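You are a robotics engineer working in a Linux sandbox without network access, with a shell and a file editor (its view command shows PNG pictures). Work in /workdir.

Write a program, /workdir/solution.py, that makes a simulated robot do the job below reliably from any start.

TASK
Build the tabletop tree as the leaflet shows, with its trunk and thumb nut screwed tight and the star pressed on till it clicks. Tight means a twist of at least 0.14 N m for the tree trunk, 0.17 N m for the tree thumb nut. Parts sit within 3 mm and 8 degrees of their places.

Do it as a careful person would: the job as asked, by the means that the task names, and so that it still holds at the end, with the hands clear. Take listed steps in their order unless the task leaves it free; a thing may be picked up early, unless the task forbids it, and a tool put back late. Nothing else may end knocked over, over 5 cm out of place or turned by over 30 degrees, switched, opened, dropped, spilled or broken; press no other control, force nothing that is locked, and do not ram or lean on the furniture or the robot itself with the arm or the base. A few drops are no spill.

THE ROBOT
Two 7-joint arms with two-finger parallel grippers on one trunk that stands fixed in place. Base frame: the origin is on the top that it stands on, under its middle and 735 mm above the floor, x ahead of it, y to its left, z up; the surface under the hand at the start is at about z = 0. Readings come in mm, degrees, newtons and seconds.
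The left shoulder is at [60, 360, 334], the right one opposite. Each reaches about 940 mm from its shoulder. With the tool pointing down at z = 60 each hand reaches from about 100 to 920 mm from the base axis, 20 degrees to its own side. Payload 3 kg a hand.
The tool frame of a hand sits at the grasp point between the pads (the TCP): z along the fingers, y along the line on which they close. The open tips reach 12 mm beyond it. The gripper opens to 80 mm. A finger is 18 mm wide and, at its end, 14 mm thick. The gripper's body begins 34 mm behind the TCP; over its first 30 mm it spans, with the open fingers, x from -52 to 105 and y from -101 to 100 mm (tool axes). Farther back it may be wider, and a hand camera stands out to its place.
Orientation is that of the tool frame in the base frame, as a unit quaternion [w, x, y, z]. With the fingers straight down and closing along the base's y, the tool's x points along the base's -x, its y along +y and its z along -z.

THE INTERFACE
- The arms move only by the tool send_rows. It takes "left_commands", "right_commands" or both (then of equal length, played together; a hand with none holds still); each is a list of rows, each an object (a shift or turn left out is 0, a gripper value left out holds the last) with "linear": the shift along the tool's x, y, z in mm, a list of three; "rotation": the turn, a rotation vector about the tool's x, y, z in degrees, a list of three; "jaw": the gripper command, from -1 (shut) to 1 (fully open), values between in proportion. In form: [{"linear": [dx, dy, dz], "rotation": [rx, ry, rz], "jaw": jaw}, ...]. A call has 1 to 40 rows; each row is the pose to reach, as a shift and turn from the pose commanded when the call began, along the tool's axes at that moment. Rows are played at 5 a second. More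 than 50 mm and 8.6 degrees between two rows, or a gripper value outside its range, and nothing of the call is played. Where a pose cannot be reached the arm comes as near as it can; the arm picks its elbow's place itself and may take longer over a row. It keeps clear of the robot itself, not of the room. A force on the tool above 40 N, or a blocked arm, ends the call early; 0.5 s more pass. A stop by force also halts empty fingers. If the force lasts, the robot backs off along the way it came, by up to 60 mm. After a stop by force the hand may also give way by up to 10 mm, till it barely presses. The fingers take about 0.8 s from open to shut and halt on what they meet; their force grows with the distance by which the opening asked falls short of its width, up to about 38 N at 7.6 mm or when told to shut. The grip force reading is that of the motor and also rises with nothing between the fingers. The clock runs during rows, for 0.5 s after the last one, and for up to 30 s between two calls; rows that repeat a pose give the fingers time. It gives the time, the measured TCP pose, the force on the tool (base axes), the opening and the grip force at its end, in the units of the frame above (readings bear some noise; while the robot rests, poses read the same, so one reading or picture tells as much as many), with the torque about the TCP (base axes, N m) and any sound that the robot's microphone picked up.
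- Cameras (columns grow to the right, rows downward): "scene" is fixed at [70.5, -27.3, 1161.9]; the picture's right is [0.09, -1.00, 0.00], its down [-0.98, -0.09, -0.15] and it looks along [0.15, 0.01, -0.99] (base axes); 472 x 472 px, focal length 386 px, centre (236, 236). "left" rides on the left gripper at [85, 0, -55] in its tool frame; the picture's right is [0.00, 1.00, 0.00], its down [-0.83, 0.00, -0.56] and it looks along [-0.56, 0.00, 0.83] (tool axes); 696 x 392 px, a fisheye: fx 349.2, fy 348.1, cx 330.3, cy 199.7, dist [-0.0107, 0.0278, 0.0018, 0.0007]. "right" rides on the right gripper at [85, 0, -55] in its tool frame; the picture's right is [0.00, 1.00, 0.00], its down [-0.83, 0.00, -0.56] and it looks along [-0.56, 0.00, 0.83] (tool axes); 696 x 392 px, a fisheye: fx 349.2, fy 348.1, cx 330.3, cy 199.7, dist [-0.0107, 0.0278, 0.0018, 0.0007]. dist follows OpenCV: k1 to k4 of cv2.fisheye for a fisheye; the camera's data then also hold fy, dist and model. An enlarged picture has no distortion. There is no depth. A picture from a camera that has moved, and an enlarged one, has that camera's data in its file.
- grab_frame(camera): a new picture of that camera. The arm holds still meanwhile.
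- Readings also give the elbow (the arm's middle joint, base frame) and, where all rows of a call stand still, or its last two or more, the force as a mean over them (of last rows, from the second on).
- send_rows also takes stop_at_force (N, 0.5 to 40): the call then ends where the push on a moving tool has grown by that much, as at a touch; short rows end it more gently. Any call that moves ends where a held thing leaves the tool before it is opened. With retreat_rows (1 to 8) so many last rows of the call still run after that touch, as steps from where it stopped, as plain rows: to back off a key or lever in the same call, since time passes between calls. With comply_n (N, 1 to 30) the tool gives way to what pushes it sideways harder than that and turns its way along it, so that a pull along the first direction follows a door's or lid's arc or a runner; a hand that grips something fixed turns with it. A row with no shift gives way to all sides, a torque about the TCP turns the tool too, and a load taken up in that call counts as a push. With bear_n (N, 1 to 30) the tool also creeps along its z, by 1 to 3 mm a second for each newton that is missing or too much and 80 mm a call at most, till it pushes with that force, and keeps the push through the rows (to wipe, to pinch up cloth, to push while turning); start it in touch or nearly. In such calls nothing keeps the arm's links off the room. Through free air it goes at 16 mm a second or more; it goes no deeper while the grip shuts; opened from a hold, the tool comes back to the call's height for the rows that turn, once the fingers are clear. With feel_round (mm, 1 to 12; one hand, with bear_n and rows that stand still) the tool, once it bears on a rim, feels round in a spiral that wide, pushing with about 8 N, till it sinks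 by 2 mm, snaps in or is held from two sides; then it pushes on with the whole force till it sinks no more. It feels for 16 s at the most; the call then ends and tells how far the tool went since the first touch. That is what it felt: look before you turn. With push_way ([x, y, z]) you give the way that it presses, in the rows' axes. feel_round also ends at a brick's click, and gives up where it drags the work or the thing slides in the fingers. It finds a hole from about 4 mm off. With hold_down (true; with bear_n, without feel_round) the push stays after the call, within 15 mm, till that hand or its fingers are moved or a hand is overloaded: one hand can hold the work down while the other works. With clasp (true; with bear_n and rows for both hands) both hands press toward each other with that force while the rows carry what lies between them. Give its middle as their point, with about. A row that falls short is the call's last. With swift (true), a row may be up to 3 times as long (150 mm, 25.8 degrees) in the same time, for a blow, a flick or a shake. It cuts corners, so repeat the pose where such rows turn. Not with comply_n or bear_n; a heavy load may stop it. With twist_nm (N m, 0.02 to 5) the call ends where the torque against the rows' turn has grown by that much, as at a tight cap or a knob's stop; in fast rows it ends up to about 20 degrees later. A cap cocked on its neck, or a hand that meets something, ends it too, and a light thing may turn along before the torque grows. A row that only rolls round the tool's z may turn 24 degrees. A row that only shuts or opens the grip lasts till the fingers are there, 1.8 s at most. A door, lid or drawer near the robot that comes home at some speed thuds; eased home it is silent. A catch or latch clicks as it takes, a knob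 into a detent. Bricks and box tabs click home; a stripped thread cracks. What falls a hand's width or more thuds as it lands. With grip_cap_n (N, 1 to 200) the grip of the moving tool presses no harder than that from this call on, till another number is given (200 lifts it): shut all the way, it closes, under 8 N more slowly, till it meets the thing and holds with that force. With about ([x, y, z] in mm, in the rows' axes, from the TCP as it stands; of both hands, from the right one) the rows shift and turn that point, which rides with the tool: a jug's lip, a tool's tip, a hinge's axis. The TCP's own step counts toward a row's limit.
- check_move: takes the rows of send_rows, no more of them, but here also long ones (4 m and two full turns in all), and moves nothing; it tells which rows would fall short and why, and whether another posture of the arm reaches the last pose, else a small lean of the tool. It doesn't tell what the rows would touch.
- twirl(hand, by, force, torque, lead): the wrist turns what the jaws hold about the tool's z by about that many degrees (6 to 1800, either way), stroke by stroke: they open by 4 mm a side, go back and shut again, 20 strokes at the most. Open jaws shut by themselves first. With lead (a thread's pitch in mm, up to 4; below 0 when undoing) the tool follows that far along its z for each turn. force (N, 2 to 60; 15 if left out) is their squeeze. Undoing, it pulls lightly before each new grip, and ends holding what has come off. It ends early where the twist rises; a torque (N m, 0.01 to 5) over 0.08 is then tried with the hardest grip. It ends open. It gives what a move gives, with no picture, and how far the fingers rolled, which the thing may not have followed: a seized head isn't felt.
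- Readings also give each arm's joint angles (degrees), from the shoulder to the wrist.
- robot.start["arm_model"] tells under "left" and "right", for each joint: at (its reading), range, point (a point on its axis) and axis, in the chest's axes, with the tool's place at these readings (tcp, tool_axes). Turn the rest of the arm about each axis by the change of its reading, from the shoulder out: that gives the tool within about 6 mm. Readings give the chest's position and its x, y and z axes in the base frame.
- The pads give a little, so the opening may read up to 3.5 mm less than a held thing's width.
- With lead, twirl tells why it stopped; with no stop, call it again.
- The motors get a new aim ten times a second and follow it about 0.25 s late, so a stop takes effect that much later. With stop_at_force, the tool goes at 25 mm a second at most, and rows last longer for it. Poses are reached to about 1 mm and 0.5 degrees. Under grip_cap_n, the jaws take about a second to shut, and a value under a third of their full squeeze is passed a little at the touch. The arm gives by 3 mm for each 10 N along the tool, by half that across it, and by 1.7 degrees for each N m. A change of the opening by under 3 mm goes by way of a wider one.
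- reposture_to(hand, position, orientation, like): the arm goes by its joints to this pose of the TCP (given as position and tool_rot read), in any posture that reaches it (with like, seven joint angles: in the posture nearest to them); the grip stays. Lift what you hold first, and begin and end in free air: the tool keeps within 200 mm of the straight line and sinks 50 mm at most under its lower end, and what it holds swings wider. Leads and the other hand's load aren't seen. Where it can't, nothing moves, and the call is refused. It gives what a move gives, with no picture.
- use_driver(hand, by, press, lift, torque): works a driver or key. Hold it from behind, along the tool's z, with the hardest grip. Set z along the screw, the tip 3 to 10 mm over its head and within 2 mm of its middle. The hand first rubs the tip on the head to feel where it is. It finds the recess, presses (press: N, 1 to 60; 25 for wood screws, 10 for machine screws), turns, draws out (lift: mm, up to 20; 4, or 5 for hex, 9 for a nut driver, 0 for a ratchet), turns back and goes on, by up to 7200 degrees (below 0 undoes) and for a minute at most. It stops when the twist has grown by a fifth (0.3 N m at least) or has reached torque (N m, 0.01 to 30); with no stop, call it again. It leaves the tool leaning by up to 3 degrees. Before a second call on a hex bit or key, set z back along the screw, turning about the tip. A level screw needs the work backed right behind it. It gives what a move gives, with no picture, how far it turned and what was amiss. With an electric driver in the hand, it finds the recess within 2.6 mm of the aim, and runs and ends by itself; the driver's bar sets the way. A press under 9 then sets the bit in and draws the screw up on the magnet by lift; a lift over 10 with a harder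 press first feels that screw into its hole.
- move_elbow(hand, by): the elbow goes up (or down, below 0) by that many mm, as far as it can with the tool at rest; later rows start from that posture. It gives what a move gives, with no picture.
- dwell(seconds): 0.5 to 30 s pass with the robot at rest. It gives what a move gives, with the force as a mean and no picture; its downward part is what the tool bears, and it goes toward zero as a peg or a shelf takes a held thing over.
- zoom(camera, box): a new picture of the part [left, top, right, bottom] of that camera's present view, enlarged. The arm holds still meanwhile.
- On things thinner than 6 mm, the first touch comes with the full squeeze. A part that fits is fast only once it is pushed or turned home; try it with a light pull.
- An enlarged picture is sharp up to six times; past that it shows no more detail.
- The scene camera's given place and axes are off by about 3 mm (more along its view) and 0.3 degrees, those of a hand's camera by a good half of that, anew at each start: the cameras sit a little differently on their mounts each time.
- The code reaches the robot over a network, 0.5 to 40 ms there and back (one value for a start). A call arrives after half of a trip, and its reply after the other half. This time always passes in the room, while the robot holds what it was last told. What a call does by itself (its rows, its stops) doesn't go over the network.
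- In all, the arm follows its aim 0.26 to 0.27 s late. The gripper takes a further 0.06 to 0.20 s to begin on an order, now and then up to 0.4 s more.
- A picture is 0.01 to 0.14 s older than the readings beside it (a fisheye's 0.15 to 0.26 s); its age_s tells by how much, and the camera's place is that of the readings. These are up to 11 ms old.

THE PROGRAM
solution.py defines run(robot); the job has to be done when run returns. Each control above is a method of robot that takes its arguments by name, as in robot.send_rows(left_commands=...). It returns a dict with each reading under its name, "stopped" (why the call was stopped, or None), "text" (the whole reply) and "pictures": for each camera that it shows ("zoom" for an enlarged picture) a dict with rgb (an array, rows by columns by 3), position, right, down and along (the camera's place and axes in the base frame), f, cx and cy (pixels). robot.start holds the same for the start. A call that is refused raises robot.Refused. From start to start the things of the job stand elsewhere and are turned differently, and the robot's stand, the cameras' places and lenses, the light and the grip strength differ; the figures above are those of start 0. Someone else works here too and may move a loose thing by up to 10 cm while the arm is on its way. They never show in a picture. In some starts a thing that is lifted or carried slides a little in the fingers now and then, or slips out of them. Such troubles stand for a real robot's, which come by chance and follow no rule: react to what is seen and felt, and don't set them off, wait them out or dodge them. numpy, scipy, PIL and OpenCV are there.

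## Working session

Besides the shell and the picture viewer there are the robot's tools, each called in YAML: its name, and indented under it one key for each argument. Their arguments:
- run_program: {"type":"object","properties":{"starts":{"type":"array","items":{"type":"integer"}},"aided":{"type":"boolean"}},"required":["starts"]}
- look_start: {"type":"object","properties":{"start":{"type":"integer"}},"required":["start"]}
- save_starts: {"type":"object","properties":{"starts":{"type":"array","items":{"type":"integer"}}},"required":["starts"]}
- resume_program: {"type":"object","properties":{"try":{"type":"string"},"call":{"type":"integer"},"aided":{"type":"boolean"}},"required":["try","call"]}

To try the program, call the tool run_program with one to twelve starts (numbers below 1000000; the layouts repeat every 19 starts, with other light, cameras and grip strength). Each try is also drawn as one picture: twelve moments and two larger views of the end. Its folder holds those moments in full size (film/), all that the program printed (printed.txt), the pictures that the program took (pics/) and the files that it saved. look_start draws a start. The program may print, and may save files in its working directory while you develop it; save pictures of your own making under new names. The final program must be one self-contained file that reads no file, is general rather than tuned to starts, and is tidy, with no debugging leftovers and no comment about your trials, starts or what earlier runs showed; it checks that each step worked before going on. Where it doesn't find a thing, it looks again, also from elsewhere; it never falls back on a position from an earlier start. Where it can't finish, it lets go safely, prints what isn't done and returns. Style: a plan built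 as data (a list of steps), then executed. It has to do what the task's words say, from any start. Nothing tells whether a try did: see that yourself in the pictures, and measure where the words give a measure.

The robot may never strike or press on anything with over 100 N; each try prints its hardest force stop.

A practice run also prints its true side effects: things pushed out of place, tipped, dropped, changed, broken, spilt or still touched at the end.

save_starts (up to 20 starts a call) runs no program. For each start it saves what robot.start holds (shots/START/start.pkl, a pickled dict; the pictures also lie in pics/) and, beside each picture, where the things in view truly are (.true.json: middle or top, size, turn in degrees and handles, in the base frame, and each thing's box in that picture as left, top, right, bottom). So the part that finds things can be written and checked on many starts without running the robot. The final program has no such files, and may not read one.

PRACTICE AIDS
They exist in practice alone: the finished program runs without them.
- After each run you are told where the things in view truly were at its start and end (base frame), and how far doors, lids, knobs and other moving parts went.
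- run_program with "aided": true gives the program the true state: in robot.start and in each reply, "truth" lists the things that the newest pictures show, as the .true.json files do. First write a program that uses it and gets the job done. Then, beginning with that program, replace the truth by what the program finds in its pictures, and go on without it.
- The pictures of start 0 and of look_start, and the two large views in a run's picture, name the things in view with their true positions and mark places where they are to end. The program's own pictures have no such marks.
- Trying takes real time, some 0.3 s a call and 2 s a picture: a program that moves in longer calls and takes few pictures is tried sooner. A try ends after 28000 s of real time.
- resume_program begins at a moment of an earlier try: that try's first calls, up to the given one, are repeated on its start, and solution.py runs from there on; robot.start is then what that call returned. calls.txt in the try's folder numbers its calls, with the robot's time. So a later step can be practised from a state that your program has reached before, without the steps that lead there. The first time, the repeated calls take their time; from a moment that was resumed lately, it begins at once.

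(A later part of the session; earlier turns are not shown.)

```bash
cd /workdir && ls && wc -l src/*.py && cat src/f_arm.py src/g_world.py
```

```text
__pycache__
build.py
dev.py
devlog.py
mont.py
pics
runs
shots
solution.py
src
start0
tmp
tv.py
tw.py
   77 src/a_geometry.py
  176 src/b_shapes.py
  246 src/c_vision.py
  225 src/d_scene.py
  245 src/e_plan.py
  163 src/f_arm.py
  180 src/g_world.py
  339 src/h_job.py
 1651 total
# ---------------------------------------------------------------- an arm


class Trouble(Exception):
    """Something went wrong that another attempt may mend."""


def up(height, pose):
    return shift(z=height) @ pose


def straight(start, goal, step=ROW_SHIFT):
    """Poses a row apart on the straight way to the goal."""
    change, count = untwist(inv(start) @ goal), max(1, int(np.ceil(rows_between(start, goal, step) - 0.01)))
    return [start @ twist(change * (i + 1) / count) for i in range(count)]


class Arm:
    """One arm with its hand, its camera, and the part that it holds."""

    def __init__(self, robot, side):
        self.robot, self.side, self.reading = robot, side, robot.start
        self.reach = Reach(robot.start["arm_model"][side], robot.start["chest position"])
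        self.camera = Camera(robot.start["pictures"][side], self.pose)
        self.aim, self.doubt = self.pose, 1.0  # the commanded pose, as far as it is known
        self.part = self.hold = None
        self.still = False

    def read(self, name):
        return np.array(self.reading[f"{self.side}_{name}"], float)

    @property
    def pose(self):
        return make_pose(Rotation.from_quat(np.roll(self.read("tool_rot"), -1)).as_matrix(), self.read("position"))

    def riders(self, tool):
        """The fingers, and the part in them if there is one, at a pose of the tool."""
        riders = [Thing(fingers(round(float(self.read("finger_gap")))), tool)]
        return riders + [Thing(self.part.shape, tool @ inv(self.hold.tool))] if self.part else riders

    def follow(self, expected):
        """Keeps track of the commanded pose, which each move misses a little."""
        self.doubt += 0.02 + rows_between(self.aim, expected, 150) ** 2 / 4
        miss = untwist(inv(expected) @ self.pose)
        pressing = norm(self.read("wrist_force")) > 2.5
        gain = 1 if norm(miss[:3]) > 2.5 + 9 * pressing else 0 if pressing else self.doubt / (self.doubt + 0.25)
        self.aim, self.doubt = expected @ twist(gain * miss), min(self.doubt, 0.25 * gain or 1)

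    def call(self, control, expected=None, **options):
        """Uses a control of the robot and tells why it was stopped, if it was."""
        try:
            self.reading = getattr(self.robot, control)(**options)
        except self.robot.Refused as refusal:
            raise Trouble(f"{control} was refused: {refusal}")
        self.still = control == "dwell"
        if expected is not None and not self.reading["stopped"]:
            self.follow(expected)
        elif not self.still:
            self.aim, self.doubt = self.pose, 0.25
        if self.part and self.read("finger_gap") < max(self.hold.width - 6, self.hold.width / 3):
            name, self.part = self.part.name, None
            raise Trouble(f"the {name} has left the fingers")
        return self.reading["stopped"]

    def rows(self, poses, opening=None):
        jaw = {} if opening is None else {"jaw": float(np.clip(opening / 40 - 1, -1, 1))}
        steps = (untwist(inv(self.aim) @ pose).tolist() for pose in poses)
        return {f"{self.side}_commands": [{"linear": step[:3], "rotation": step[3:], **jaw} for step in steps]}

    def play(self, poses, opening=None, step=ROW_SHIFT, **options):
        """Moves through poses on straight lines, and tells whether something stopped it."""
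        poses = [pose for ends in zip([self.aim, *poses], poses) for pose in straight(*ends, step)]
        while True:
            far = [i for i, pose in enumerate(poses) if norm(untwist(inv(self.aim) @ pose)[3:]) > 150]
            count = min(40, len(poses), *far)
            if self.call("send_rows", poses[count - 1], **self.rows(poses[:count], opening), **options):
                return True
            if rows_between(self.pose, poses[count - 1], 12) > 1:
                raise Trouble(f"the {self.side} hand fell short")
            if count == len(poses):
                return False
            poses = straight(self.aim, poses[count], step) + poses[count + 1:]

    def move(self, *poses, opening=None):
        """Moves through free air and comes to rest."""
        if self.play([*poses, poses[-1]], opening):
            raise Trouble(f"the {self.side} arm was stopped: {self.reading['stopped']}")

    def feel(self, goal, force, step):
        """Moves in short rows till the goal or a touch, and tells whether there was one."""
        return self.play([goal], step=step, stop_at_force=force)

    def roll(self, by, step, **options):
        """Turns about the tool's own axis, clockwise as seen from above, and tells whether something stopped it."""
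        rows = [{"rotation": [0, 0, angle]} for angle in np.linspace(0, by, int(abs(by) / step) + 2)[1:].tolist()]
        return self.call("send_rows", self.aim @ turn(z=by), **{f"{self.side}_commands": rows}, **options)

    @property
    def wrist(self):
        """How far the wrist can still roll, backward and forward."""
        return (self.reach.rolls[::-1] - self.read("joint angles")[6] * self.reach.side) * (1, -1) - 12

    def unwind(self, pose):
        """Goes by the joints to a high pose, with the elbow straight up."""
        self.call("reposture_to", hand=self.side, position=origin(pose).tolist(), like=[0, -35, 0, 95, 0, 120, 0],
                  orientation=np.roll(Rotation.from_matrix(pose[:3, :3]).as_quat(), 1).tolist())

    def travel(self, goal, space=None, opening=None):
        """Goes up, over what stands in the way, and down to the goal."""
        route = self.reach.route(self.aim, self.read("joint angles")[6] * self.reach.side, goal)
        lifts = space.headroom(self, route) if space else np.zeros(len(route))
        route[:, 2, 3] = np.maximum(route[:, 2, 3], (route[:, 2, 3] + lifts)[lifts > 1].max(initial=0))
        ascent = [route[0]] * 2 * bool(route[0, 2, 3] > self.aim[2, 3] + 1)
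        descent = [route[-1], goal] * bool(route[-1, 2, 3] > goal[2, 3] + 1)
        self.move(*ascent, *route[1:], *descent, opening=opening)
        sag = self.reach.solve(goal[None])[2][0, -1, 2] - self.read("elbow")[2]
        if sag > 50:
            self.call("move_elbow", hand=self.side, by=float(sag))

    def jaws(self, opening):
        self.call("send_rows", self.aim, **self.rows([self.aim], opening))

    def grip(self, width):
        """Shuts the fingers on something that is expected to be so wide."""
        self.jaws(0)
        if not max(width - 4.5, width / 2) < self.read("finger_gap") < width + 2:
            raise Trouble(f"the fingers shut to {self.read('finger_gap')} mm, not on {width:.0f} mm")

    def let_go(self, margin=10):
        self.part = None
        self.jaws(self.read("finger_gap") + margin)

    def zoom(self, box):
        if not self.still:
            self.call("dwell", seconds=0.5)
        view = View(self.robot.zoom(camera=self.side, box=[int(v) for v in box])["pictures"]["zoom"], self.camera)
        view.screens = self.riders(view.tool)
        return view

    def look(self, thing, margin):
        """An enlarged picture of a thing and the margin around it."""
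        points = apply(thing.pose, thing.shape.corners)[:, None] + grid(1, 1, 0, step=1) * margin
        pixels = self.camera.pixels(apply(inv(Eye(self.camera, self.pose, ()).pose), points.reshape(-1, 3)))
        low, high = pixels.min(0).clip(0, self.camera.size), pixels.max(0).clip(0, self.camera.size)
        half = np.clip((high - low).max() / 2, 50, self.camera.size.min() / 2)
        middle = ((low + high) / 2).clip(half, self.camera.size - half)
        return self.zoom([*(middle - half), *(middle + half)])

    def calibrate(self):
        """Finds how the camera really sits on the hand, from the open fingers. Tells whether it could."""
        self.camera.fix = np.eye(4)
        views = [self.zoom(box) for box in ((110, 262, 240, 392), (430, 262, 560, 392))]
        for view in views:
            view.screens = []
        eye, tool = views[0].pose, views[0].tool
        rough = search(OPEN_PADS, [tool], views, grid(8, 8, 6, step=0.8) @ eye[:3, :3].T)[0][1]
        start = inv(eye) @ tool @ inv(rough) @ eye
        step = adjust(OPEN_PADS, views, lambda x, view: eye @ inv(start @ twist(x)) @ inv(eye) @ tool,
                      (2, 2, 2, 0.1, 0.1, 0.3), (2, 1.5, 1, 0.6, 0.4, 0.3))
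        self.camera.fix = start @ twist(step)
        return agreement(OPEN_PADS, tool, views) > 0.65


# ---------------------------------------------------------------- what is known of the table

# Where the left camera is, and its heading, in each survey. The right one mirrors it.
SURVEYS = [[(490, 230, 0), (250, 230, 0)], [(430, 40, -25), (330, 330, -60), (560, 200, -100)],
           [(380, 120, 70), (420, -60, -110), (300, 200, 40)]]
HALVES = [(70, 0, 335, 280), (325, 0, 590, 280)]


class World:
    """The arms, and the poses of all things as last seen. A pose that is not known is None."""

    def __init__(self, robot, parts):
        self.arms, self.parts = [Arm(robot, "left"), Arm(robot, "right")], parts
        self.base = Thing(BASE, None, "base", "wood", resting(BASE, UPRIGHT))
        self.fixtures = [Thing(COLUMN, shift(*arm.reach.shoulder[:2])) for arm in self.arms]
        self.floor = None

    def things(self, without=None):
        return [thing for thing in [*self.fixtures, self.base, *self.parts] if thing.pose is not None and thing is not without]

    def space(self, without=None):
        return self.floor and Space(self.things(without), self.floor)

    def park(self, arm):
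        rest = shift(330, 400 * arm.reach.side, 700) @ pointing(0, 0)
        if rows_between(arm.pose, rest) > 1:
            if arm.pose[2, 3] < 400:
                arm.move(up(60, arm.aim))
                arm.travel(up(max(0, 400 - arm.aim[2, 3]), arm.aim))
            arm.unwind(rest)

    def clear_for(self, arm):
        """Parks the other arm, and this one too if its elbow has wandered to a side."""
        for other in sorted(self.arms, key=lambda other: other is arm):
            if other is not arm or abs(arm.read("joint angles")[2]) > 40:
                self.park(other)

    def survey(self, spots):
        """Pictures of the whole table. The first ones also serve to calibrate the cameras."""
        views = []
        for arm in self.arms:
            self.clear_for(arm)
            own, ready = [], self.floor is not None
            for x, y, yaw in spots:
                tool = pointing(yaw * arm.reach.side, 24)
                arm.travel(shift(x, y * arm.reach.side, 520) @ shift(*-apply(tool, origin(arm.camera.mount))) @ tool,
                           self.space(), 80)
                ready = ready or arm.calibrate()
                own += [arm.zoom(box) for box in HALVES]
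            if self.floor is None:
                arm.camera.wood = wood_tint(own[arm.side == "right"::2])
            views += own
        return views

    def look_for(self, *wanted):
        """Surveys the table, from further places if need be, till the wanted things are found."""
        for spots in SURVEYS:
            views = self.survey(spots)
            if self.floor is None:
                self.floor = Floor(views)
                self.fixtures.append(Thing(LEAFLET, find_leaflet(views, self.floor)))
            loose = [part for part in self.parts if not part.placed]
            if self.parts[0].placed:
                self.find_tree(views)
                self.find_on_rod(loose[0], views)
            else:
                loose.append(self.base)
            for thing in loose:
                self.confirm(thing, views)
            for usual in (True, False):
                find([thing for thing in loose if thing.pose is None], views, self.floor, self.things(), usual)
            if all(thing.pose is not None for thing in wanted):
                return

    def confirm(self, thing, views):
        """Forgets a thing's pose if the views show that it is not there."""
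        if thing.pose is not None and not self.on_rod(thing):
            others = self.things(thing)
            plain = [view for view in views if view.share(thing.shape, thing.pose, others) > 0.75]
            plain = sorted(plain, key=lambda view: -view.scale(thing.middle))[:2]
            scores = (settle(thing, thing.pose, [view], self.floor, others)[0] for view in plain)
            if plain and not any(score > FOUND for score in scores):
                thing.pose = None

    def on_rod(self, thing):
        return self.parts[0].placed and thing.pose is not None and norm((thing.middle - self.base.middle)[:2]) < 14

    def move_tree(self, change):
        for thing in [thing for thing in self.parts if self.on_rod(thing)] + [self.base]:
            thing.pose = change @ thing.pose

    def find_tree(self, views):
        """Follows the tree if it has been moved."""
        shifts, trunk = grid(120, 120, 0), self.parts[0]
        near = sorted(views, key=lambda view: -view.share(TRUNK, trunk.pose) * view.scale(trunk.middle))[:3]
        scores = sum(sweep(thing.shape, thing.pose, view, shifts) for thing in (trunk, self.base) for view in near)
        self.move_tree(shift(*shifts[scores.argmax()]))
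        boughs = [part for part in self.parts if part.placed and part.colour == "dark"]
        if boughs:
            turns = [self.about_rod(yaw) for yaw in range(-90, 90, 2)]
            best = search(boughs[0].shape, turns @ boughs[0].pose, near, grid(1.5, 1.5, 0))[0][1]
            yaw = heading(best @ inv(boughs[0].pose))
            self.move_tree(self.about_rod(yaw * (abs(yaw) > 7)))

    def about_rod(self, yaw):
        return self.base.pose @ turn(z=yaw) @ inv(self.base.pose)

    def seat(self, part):
        return self.base.pose @ part.seat

    def find_on_rod(self, part, views, span=200):
        """Looks for a part on the rod, at its seat or up to span above it, and tells whether it is there."""
        seat, others = self.seat(part), self.things(part)
        views = sorted(views, key=lambda view: -view.share(part.shape, seat, others))[:2]
        yaws = range(-90, 90, 3) if len(part.twins) == 2 else [0]
        play = 12 if part.shape is COLLAR else 1.5
        shifts = grid(play, play, span / 2) + (0, 0, span / 2 - 2)
        shifts = shifts[shifts[:, 2] < BASE_TOP + TRUNK_TOP - part.seat[2, 3]]
        rough = search(part.shape, [seat @ turn(z=yaw) for yaw in yaws], views, shifts, others)[0][1]
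        fits = [fit(part.shape, start, views, (2, 2, 3, 2, 2, 3), 2.5, others) for start in (seat, rough)]
        score, pose = max(((likeness(part, pose, views, others), pose) for pose in fits), key=lambda item: item[0])
        if score > FOUND:
            part.pose = pose
        return score > FOUND

    def stereo(self, arm, thing, tool, margin, without=None):
        """Two pictures of a thing, from places to either side of a pose of the tool."""
        space, others = self.space(), self.things(without or thing)
        across = unit(tool[:3, 1] * (1, 1, 0))
        along, views = np.cross(across, (0, 0, 1)), []
        for side in sorted((-1, 1), key=lambda side: side * across @ (origin(tool) - origin(arm.pose))):
            offsets = [side * a * across + b * along for a in (20, 40, 60, 85) for b in (0, -35, 35, -70, 70)]
            tools = np.array([shift(*offset) @ tool for offset in offsets])
            tools[:, 2, 3] += space.headroom(arm, tools)
            shares = [Eye(arm.camera, pose, arm.riders(pose)).share(thing.shape, thing.pose, others) for pose in tools]
            detours = norm(tools[:, :3, 3] - origin(tool) - side * 45 * across)
            best = np.argmax(np.array(shares) - detours / 500 - np.minimum(arm.reach.solve(tools)[0] / 20, 5))
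            arm.travel(tools[best], space)
            views.append(arm.look(thing, margin))
        return views

    def sight(self, arm, part, tool):
        """Finds a loose part anew from close by."""
        views, others = self.stereo(arm, part, tool, 12), self.things(part)
        centre = shift(*part.middle)
        turned = [centre @ turn(z=yaw) @ inv(centre) @ part.pose for yaw in (0, -3, 3, -6, 6)]
        rough = search(part.shape, turned, views, grid(10, 10, 6), others)[0][1]
        score, pose = settle(part, rough, views, self.floor, others)
        part.pose = pose if score > FOUND else None
        if part.pose is None:
            raise Trouble(f"the {part.name} is not where it was")

    def sight_tip(self, arm, tool):
        """Finds the tip that the held part goes on, and with it the tree."""
        trunk = self.parts[0]
        self.move_tree(shift(z=self.floor.at(self.base.middle) % CLUTTER_TOP - self.base.pose[2, 3]))
        tip = Thing(ROD_TIP if trunk.placed else STUD, self.seat(trunk))
        views = self.stereo(arm, tip, tool, 14, trunk)
        others = self.things(trunk)
        rough = search(tip.shape, [tip.pose], views, grid(12, 12, 1, step=0.8), others)[0][1]
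        pose = fit(tip.shape, rough, views, (2, 2, 1, 0.01, 0.01, 0.01), 1.5, others)
        if agreement(tip.shape, pose, views, others) < 0.38:
            raise Trouble("the tree is not where it was")
        self.move_tree(shift(*origin(pose) - origin(tip.pose)))

    def sight_held(self, arm):
        """Finds how the part sits in the fingers now."""
        held = arm.riders(arm.pose)[1]
        view = arm.look(held, 8)
        view.screens = view.screens[:1]
        pads, pose = view.tool @ shift(z=PAD), view.tool @ inv(arm.hold.tool)
        spread = (2, 0.3, 1, 0.3, 1.5, 0.3)
        tipped = [pads @ turn(y=pitch) @ inv(pads) @ pose for pitch in range(-20, 21, 2)]
        slid = search(held.shape, tipped, [view], grid(9, 0, 9, step=1) @ pads[:3, :3].T)[0][1]
        fits = [fit(held.shape, start, [view], spread, 2, frame=pads) for start in (pose, slid)]
        scores = [agreement(held.shape, pose, [view]) - doubt for pose, doubt in zip(fits, (0, 0.05))]
        if max(scores) > 0.4:
            arm.hold = Hold(inv(fits[np.argmax(scores)]) @ view.tool, arm.hold.width)
```

```bash
cd /workdir && cat src/h_job.py
```

```text
# ---------------------------------------------------------------- the job

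ATTEMPTS = 6
# Where a hole is tried for, after the first and after further looks.
PECKS = [[(0, 0), (0, 0), *ring(1.5, 0, 5)[:, 0, :2]], [(0, 0), *ring(2, 0, 6)[:, 0, :2], *ring(3.6, 0, 10)[:, 0, :2]]]
# The tool at the trunk's foot, leaning so that the rod passes the hand: drawn back, gripping, and while it turns.
FOOT_WAY = [pose @ holds([(-5.5, 0, 21, 28, 0)], [-49])[0].tool for pose in (shift(-25), UPRIGHT, turn(z=-15), turn(z=-30))]


class Job(World):
    """The steps of the work. Each raises Trouble if its check fails."""

    def __init__(self, robot, parts):
        super().__init__(robot, parts)
        self.grudges = collections.Counter()

    def all_holds(self, part):
        return [Way(hold.cost + self.grudges[arm, hold], arm, hold) for arm in self.arms for hold in part.holds]

    def seatings(self, part, space, before):
        """The ways to bring a part to its seat. What is screwed on is held straight from above."""
        before = [way for way in before if not part.screwed or lean(UPSIDE_DOWN @ way.hold.tool) < 7]
        return ways(before, space, self.seat(part), part.twins, max(part.fall, 1))

    def space_at(self, part):
        """The space as it will be when it is a part's turn."""
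        earlier = [other for other in self.parts[:self.parts.index(part)] if not other.placed]
        things = [thing for thing in self.things(part) if thing not in earlier]
        return Space(things + [Thing(other.shape, self.seat(other)) for other in earlier], self.floor)

    def free_spots(self, part, space):
        """Poses in which a part would rest on the table well clear of all else, the handiest first."""
        places = grid(280, 520, 0, step=35) + (440, 0, 0)
        places[:, 2] = self.floor.at(places)
        places = places[(places[:, 2] < CLUTTER_TOP) & (norm((places - origin(self.base.pose))[:, :2]) > 190)]
        rest = resting(part.shape, UPRIGHT)[0]
        poses = np.array([shift(*place) @ turn(z=yaw) @ rest
                          for place in places for yaw in ((0, 45, 90, 135) if len(part.twins) == 2 else [0])])
        floors = self.floor.at(np.array([apply(pose, part.shape.corners * (1.15, 1.8, 1)) for pose in poses]))
        poses = poses[(np.ptp(floors, axis=1) == 0) & (space.lifts(space.hand[-1:], poses, part.shape)[0] < 5)]
        room = norm(poses[:, None, :3, 3] - [thing.middle for thing in self.things(part)]).min(1).clip(0, 140)
        return poses[np.argsort(norm(poses[:, :3, 3] - (400, 0, 0)) / 6 - room)]

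    def detour(self, part, takes, space, then):
        """The best way to set a part down elsewhere, with what it costs in all. then gives the ways on from a spot."""
        best, tried = (np.inf, None), []
        for spot in self.free_spots(part, space):
            if all(rows_between(spot, other, 9) > 5 for other in tried) and len(tried) < (30 if best[1] is None else 12):
                tried.append(spot)
                puts = ways(takes, space, spot, part.twins)
                if least(puts) < best[0]:
                    best = min(best, (least(puts) + then(spot), puts[0]), key=lambda item: item[0])
        return best

    def improve(self, part):
        """Gives the best way to take a part to the tree in its turn, and a way to move it first if that is better."""
        now, later = self.space(part), self.space_at(part)
        seatings = self.seatings(part, later, self.all_holds(part))
        direct = ways(seatings, later, part.pose, part.twins)
        if least(direct) > least(seatings) + 4.5:
            takes = ways(self.all_holds(part), now, part.pose, part.twins)[:12]
            cost, put = self.detour(part, takes, now, lambda spot: least(ways(seatings, later, spot, part.twins)))
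            if cost + 1 < least(direct):
                return None, put
        return (direct or [None])[0], None

    def make_room(self, current):
        """Moves parts out of the way that the growing tree would make hard to take."""
        for part in self.parts[self.parts.index(current) + 1:]:
            if part.pose is not None and norm((part.middle - self.base.middle)[:2]) < 220:
                now, later = (least(ways(self.all_holds(part), space, part.pose, part.twins))
                              for space in (self.space(part), self.space_at(part)))
                if later > now + 2:
                    self.relocate(part, self.improve(part)[1])

    def relocate(self, part, put):
        if put:
            self.take(part, put.before)
            self.set_down(put)

    def fetch(self, part):
        """Takes a part in a hold in which it can go on the tree, by way of another spot if need be."""
        for _ in range(3):
            take, put = self.improve(part)
            if take:
                return self.take(part, take)
            self.relocate(part, put)
        raise Trouble("no way to take it")

    def take(self, part, way):
        arm, twin = way.arm, inv(part.pose) @ way.pose
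        self.clear_for(arm)
        self.grudges[arm, way.hold] += 1.5
        if not self.on_rod(part):
            arm.jaws(80)
            self.sight(arm, part, way.tool)
        again = ways([way], self.space(part), part.pose, [twin])
        if not again:
            raise Trouble("no room for the hand")
        tool = again[0].tool
        arm.travel(up(45, tool), self.space(), way.hold.opening)
        if arm.feel(up(18, tool), 4, 4) or arm.feel(tool, 3, 2):
            if arm.pose[2, 3] > tool[2, 3] + 3:
                arm.move(up(45, arm.aim))
                part.pose = None
                raise Trouble("the hand met something")
            arm.move(up(1, arm.aim))
        pose, part.pose = again[0].pose, None
        arm.grip(way.hold.width)
        x, _, z = origin(inv(pose @ way.hold.tool) @ arm.pose)
        arm.part, arm.hold = part, Hold(way.hold.tool @ shift(x, 0, z), way.hold.width)
        arm.play([up(20, arm.aim)], step=8)
        self.grudges[arm, way.hold] -= 1.5
        return arm

    def set_down(self, way):
        arm, part = way.arm, way.arm.part
        tool = way.pose @ arm.hold.tool
        arm.travel(up(40, tool), self.space())
        arm.feel(up(6, tool), 4, 4) or arm.feel(up(-8, tool), 2.5, 1)
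        arm.let_go(14)
        part.pose = arm.pose @ inv(arm.hold.tool)
        arm.move(up(45, arm.aim))

    def put_away(self, arm):
        """Sets down what a hand holds, at any free spot."""
        space = self.space()
        for spot in self.free_spots(arm.part, space):
            puts = ways([Way(0, arm, arm.hold)], space, spot, arm.part.twins, 6)
            if least(puts) < 6:
                return self.set_down(puts[0])
        arm.part = None

    def enter(self, arm, part):
        """Sets the held part's hole over the tip. Gives the way on down to its seat."""
        def seating():
            found = self.seatings(part, self.space(), [Way(0, arm, arm.hold)])
            if not found:
                raise Trouble("it sits badly in the fingers")
            return found[0]

        rim = BASE_TOP + (STUD_TOP if part.shape is TRUNK else TRUNK_TOP) - part.seat[2, 3] - part.mouth
        for pecks in PECKS:
            self.sight_tip(arm, seating().tool)
            self.sight_held(arm)
            way = seating()
            seat = way.pose
            arm.travel(up(rim + 9, seat @ way.hold.tool), self.space())
            for peck in pecks:
                way.pose = shift(*peck) @ seat
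                level = up(rim, way.pose @ way.hold.tool)
                arm.move(up(2.5, level))
                arm.feel(up(-5, level), 3.5, 0.8)
                if arm.pose[2, 3] < level[2, 3] - 3.3:
                    return way
            arm.move(up(30, level))
        raise Trouble("the hole was not found")

    def lower(self, arm, tool, force, step):
        """Lowers a part along the rod, going on after it catches for a moment. Tells whether it got down."""
        for _ in range(6):
            if arm.aim[2, 3] < tool[2, 3] + 1.5 or not arm.feel(tool, force, step):
                return True
        return False

    def inspect(self, arm, part, tolerance=5):
        """Checks that a part that has been let go on the tree sits in its place."""
        part.pose = self.seat(part)
        views = self.stereo(arm, part, arm.pose, 25)
        part.pose = None
        if not self.find_on_rod(part, views, 36):
            raise Trouble("it is not on the tree")
        miss = inv(self.seat(part)) @ part.pose
        if norm(origin(miss)) > 2.6 or len(part.twins) == 2 and abs(wrap(heading(miss), 180)) > tolerance:
            raise Trouble("it does not sit in its place")
        part.pose, part.placed = self.seat(part), True

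    def thread(self, part):
        """Slides a part down the rod."""
        arm = self.fetch(part)
        way = self.enter(arm, part)
        with contextlib.suppress(Trouble):
            if self.lower(arm, up(17 if part.mouth else 4, way.tool), 8, 5):
                self.lower(arm, up(-(way.short < 1), way.tool), 4, 1.2)
        arm.let_go()
        self.inspect(arm, part)

    def start_thread(self, part):
        """Sets a part on its thread and leaves it there. Gives the arm, and the lowest that its hand may go."""
        arm = self.fetch(part)
        way = self.enter(arm, part)
        for _ in range(2):
            arm.feel(up(-3, way.tool), 4, 1)
        arm.let_go(8)
        part.pose = self.seat(part)
        self.move_tree(shift(*(origin(arm.aim @ inv(arm.hold.tool)) - origin(part.pose))[:2] / 2))
        return arm, way.tool[2, 3] + 1.5

    def spin(self, arm, width, lowest):
        """Turns a part down its thread, stroke by stroke, till it turns harder. The push keeps the base still."""
        height, seated = arm.pose[2, 3] + 1.5, False
        for _ in range(25):
            yaw = heading(arm.aim @ inv(pointing(0, 0)))
            arm.move(shift(*origin(self.base.pose)[:2], max(height, lowest)) @ pointing(yaw, 0))
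            arm.roll(-arm.wrist[0], 23)
            if seated:
                return
            arm.grip(width)
            room = arm.wrist[1]
            seated = arm.roll(room, 8.2, bear_n=5, twist_nm=0.07) and room - arm.wrist[1] < 40
            height -= (room - arm.wrist[1]) / 360
            arm.let_go(8)

    def twist(self, arm):
        """The torque with which the hand tightens, about the rod."""
        torques = []
        for _ in range(4):
            arm.call("dwell", seconds=0.5)
            lever = (origin(arm.pose) - origin(self.base.pose)) / 1000
            torques.append(arm.read("ft_torque")[2] + np.cross(lever, arm.read("wrist_force"))[2])
        return np.mean(torques)

    def tighten(self, arm, width, torque, stroke):
        """Grips and turns slowly about the rod, pressing on the base. Tells whether the torque is reached."""
        def turn_on(angles, **options):
            axis = shift(*apply(arm.aim, rod))
            return arm.play([axis @ turn(z=-angle) @ inv(axis) @ arm.aim for angle in angles], bear_n=8, hold_down=True,
                            push_way=(-arm.aim[2, :3]).tolist(), **options)

        arm.grip(width)
        rod = apply(inv(arm.pose), (*origin(self.base.pose)[:2], arm.pose[2, 3])) * (1, 0, 1)
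        tight = False
        if turn_on(np.arange(-6, stroke, 1.5).clip(0), twist_nm=torque + 0.04):
            for _ in range(5):
                turn_on([0, 0.5, 1, 1])
                tight = self.twist(arm) > torque
                if tight:
                    break
        arm.let_go(14)
        return tight

    def screw_trunk(self, part, torque):
        """Spins the trunk on by its rod, then tightens it by its foot, which gives the fingers more purchase."""
        if part.pose is None or norm((part.middle - self.base.middle)[:2]) > 10:
            arm, lowest = self.start_thread(part)
            self.spin(arm, 6, lowest)
        for _ in range(5):
            arm, frame = self.foot_grip(part)
            self.clear_for(arm)
            arm.travel(up(60, frame @ FOOT_WAY[0]), self.space(), 50)
            if arm.feel(frame @ FOOT_WAY[0], 4, 4) or arm.feel(frame @ FOOT_WAY[1], 3, 2):
                arm.move(up(10, frame @ FOOT_WAY[0]))
                raise Trouble("the hand met something")
            arm.move(frame @ FOOT_WAY[1])
            tight = self.tighten(arm, 28, torque, 30)
            arm.move(up(3, arm.pose @ inv(FOOT_WAY[1]) @ FOOT_WAY[0]))
            if tight:
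                part.placed = True
                return
        raise Trouble("it does not get tight")

    def foot_grip(self, part):
        """The arm and the side from which the trunk's foot is best turned."""
        frames, space = part.pose @ np.array(ALL_TURNS), self.space(part)
        costs = {(arm, side): cost / len(FOOT_WAY) + self.grudges[arm, side] for arm in self.arms for side, cost in
                 enumerate(sum(space.rate(arm.reach, frames @ tool, 50, 0.5)[0] for tool in FOOT_WAY))}
        arm, side = min(costs, key=costs.get)
        if np.isinf(costs[arm, side]):
            raise Trouble("no room to grip the foot")
        self.grudges[arm, side] += 1
        return arm, frames[side]

    def screw_nut(self, part, torque):
        arm, lowest = self.start_thread(part)
        for _ in range(4):
            self.spin(arm, 24.4, lowest)
            if self.tighten(arm, 24.4, torque, 45):
                return self.inspect(arm, part)
        raise Trouble("it does not get tight")

    def press_star(self, part):
        arm = self.fetch(part)
        self.enter(arm, part)
        for _ in range(16):
            arm.play([up(-1.5, arm.aim)], step=0.5)
            if "click" in arm.reading["text"] or arm.read("wrist_force")[2] > 30:
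                break
        arm.let_go()
        self.inspect(arm, part)

    def carry_out(self, action, part, *details):
        """Tries a step till it is done, looking at the table anew after any trouble."""
        for attempt in range(ATTEMPTS):
            try:
                for arm in self.arms:
                    if arm.part:
                        self.put_away(arm)
                if self.floor is None:
                    self.look_for(self.base, *self.parts)
                elif attempt or part.pose is None:
                    self.look_for(self.base, part)
                if part.pose is None or self.base.pose is None:
                    raise Trouble("not found")
                self.make_room(part)
                action(self, part, *details)
                return True
            except Trouble as trouble:
                print(f"{part.name}: {trouble}")
        return False

    def withdraw(self):
        for arm in self.arms:
            with contextlib.suppress(Trouble):
                if arm.part:
                    self.put_away(arm)
            with contextlib.suppress(Trouble):
                self.park(arm)


def make_plan():
    """The leaflet's steps, each an action, a part and the action's details."""
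    plan = [(Job.screw_trunk, trunk(), 0.2), (Job.thread, round_part("collar", "red", COLLAR, BASE_TOP, fall=165))]
    for tier, (size, length) in enumerate([("longest", 190), ("long", 155), ("short", 120), ("shortest", 85)]):
        level = BASE_TOP + 28 + 40 * tier
        if tier:
            plan.append((Job.thread, round_part("bead", "wood", BEAD, level - 14, fall=110)))
        plan += [(Job.thread, bough(size, colour, length, level)) for colour in ("dark", "pale")]
    return plan + [(Job.screw_nut, round_part("thumb nut", "gold", NUT, level + 26), 0.23), (Job.press_star, star())]


def run(robot):
    plan = make_plan()
    job = Job(robot, [part for _, part, *_ in plan])
    for step in plan:
        if not job.carry_out(*step):
            break
    job.withdraw()
    undone = [part.name for part in job.parts if not part.placed]
    print("Not done: " + ", ".join(undone) if undone else "The tree is built.")
```

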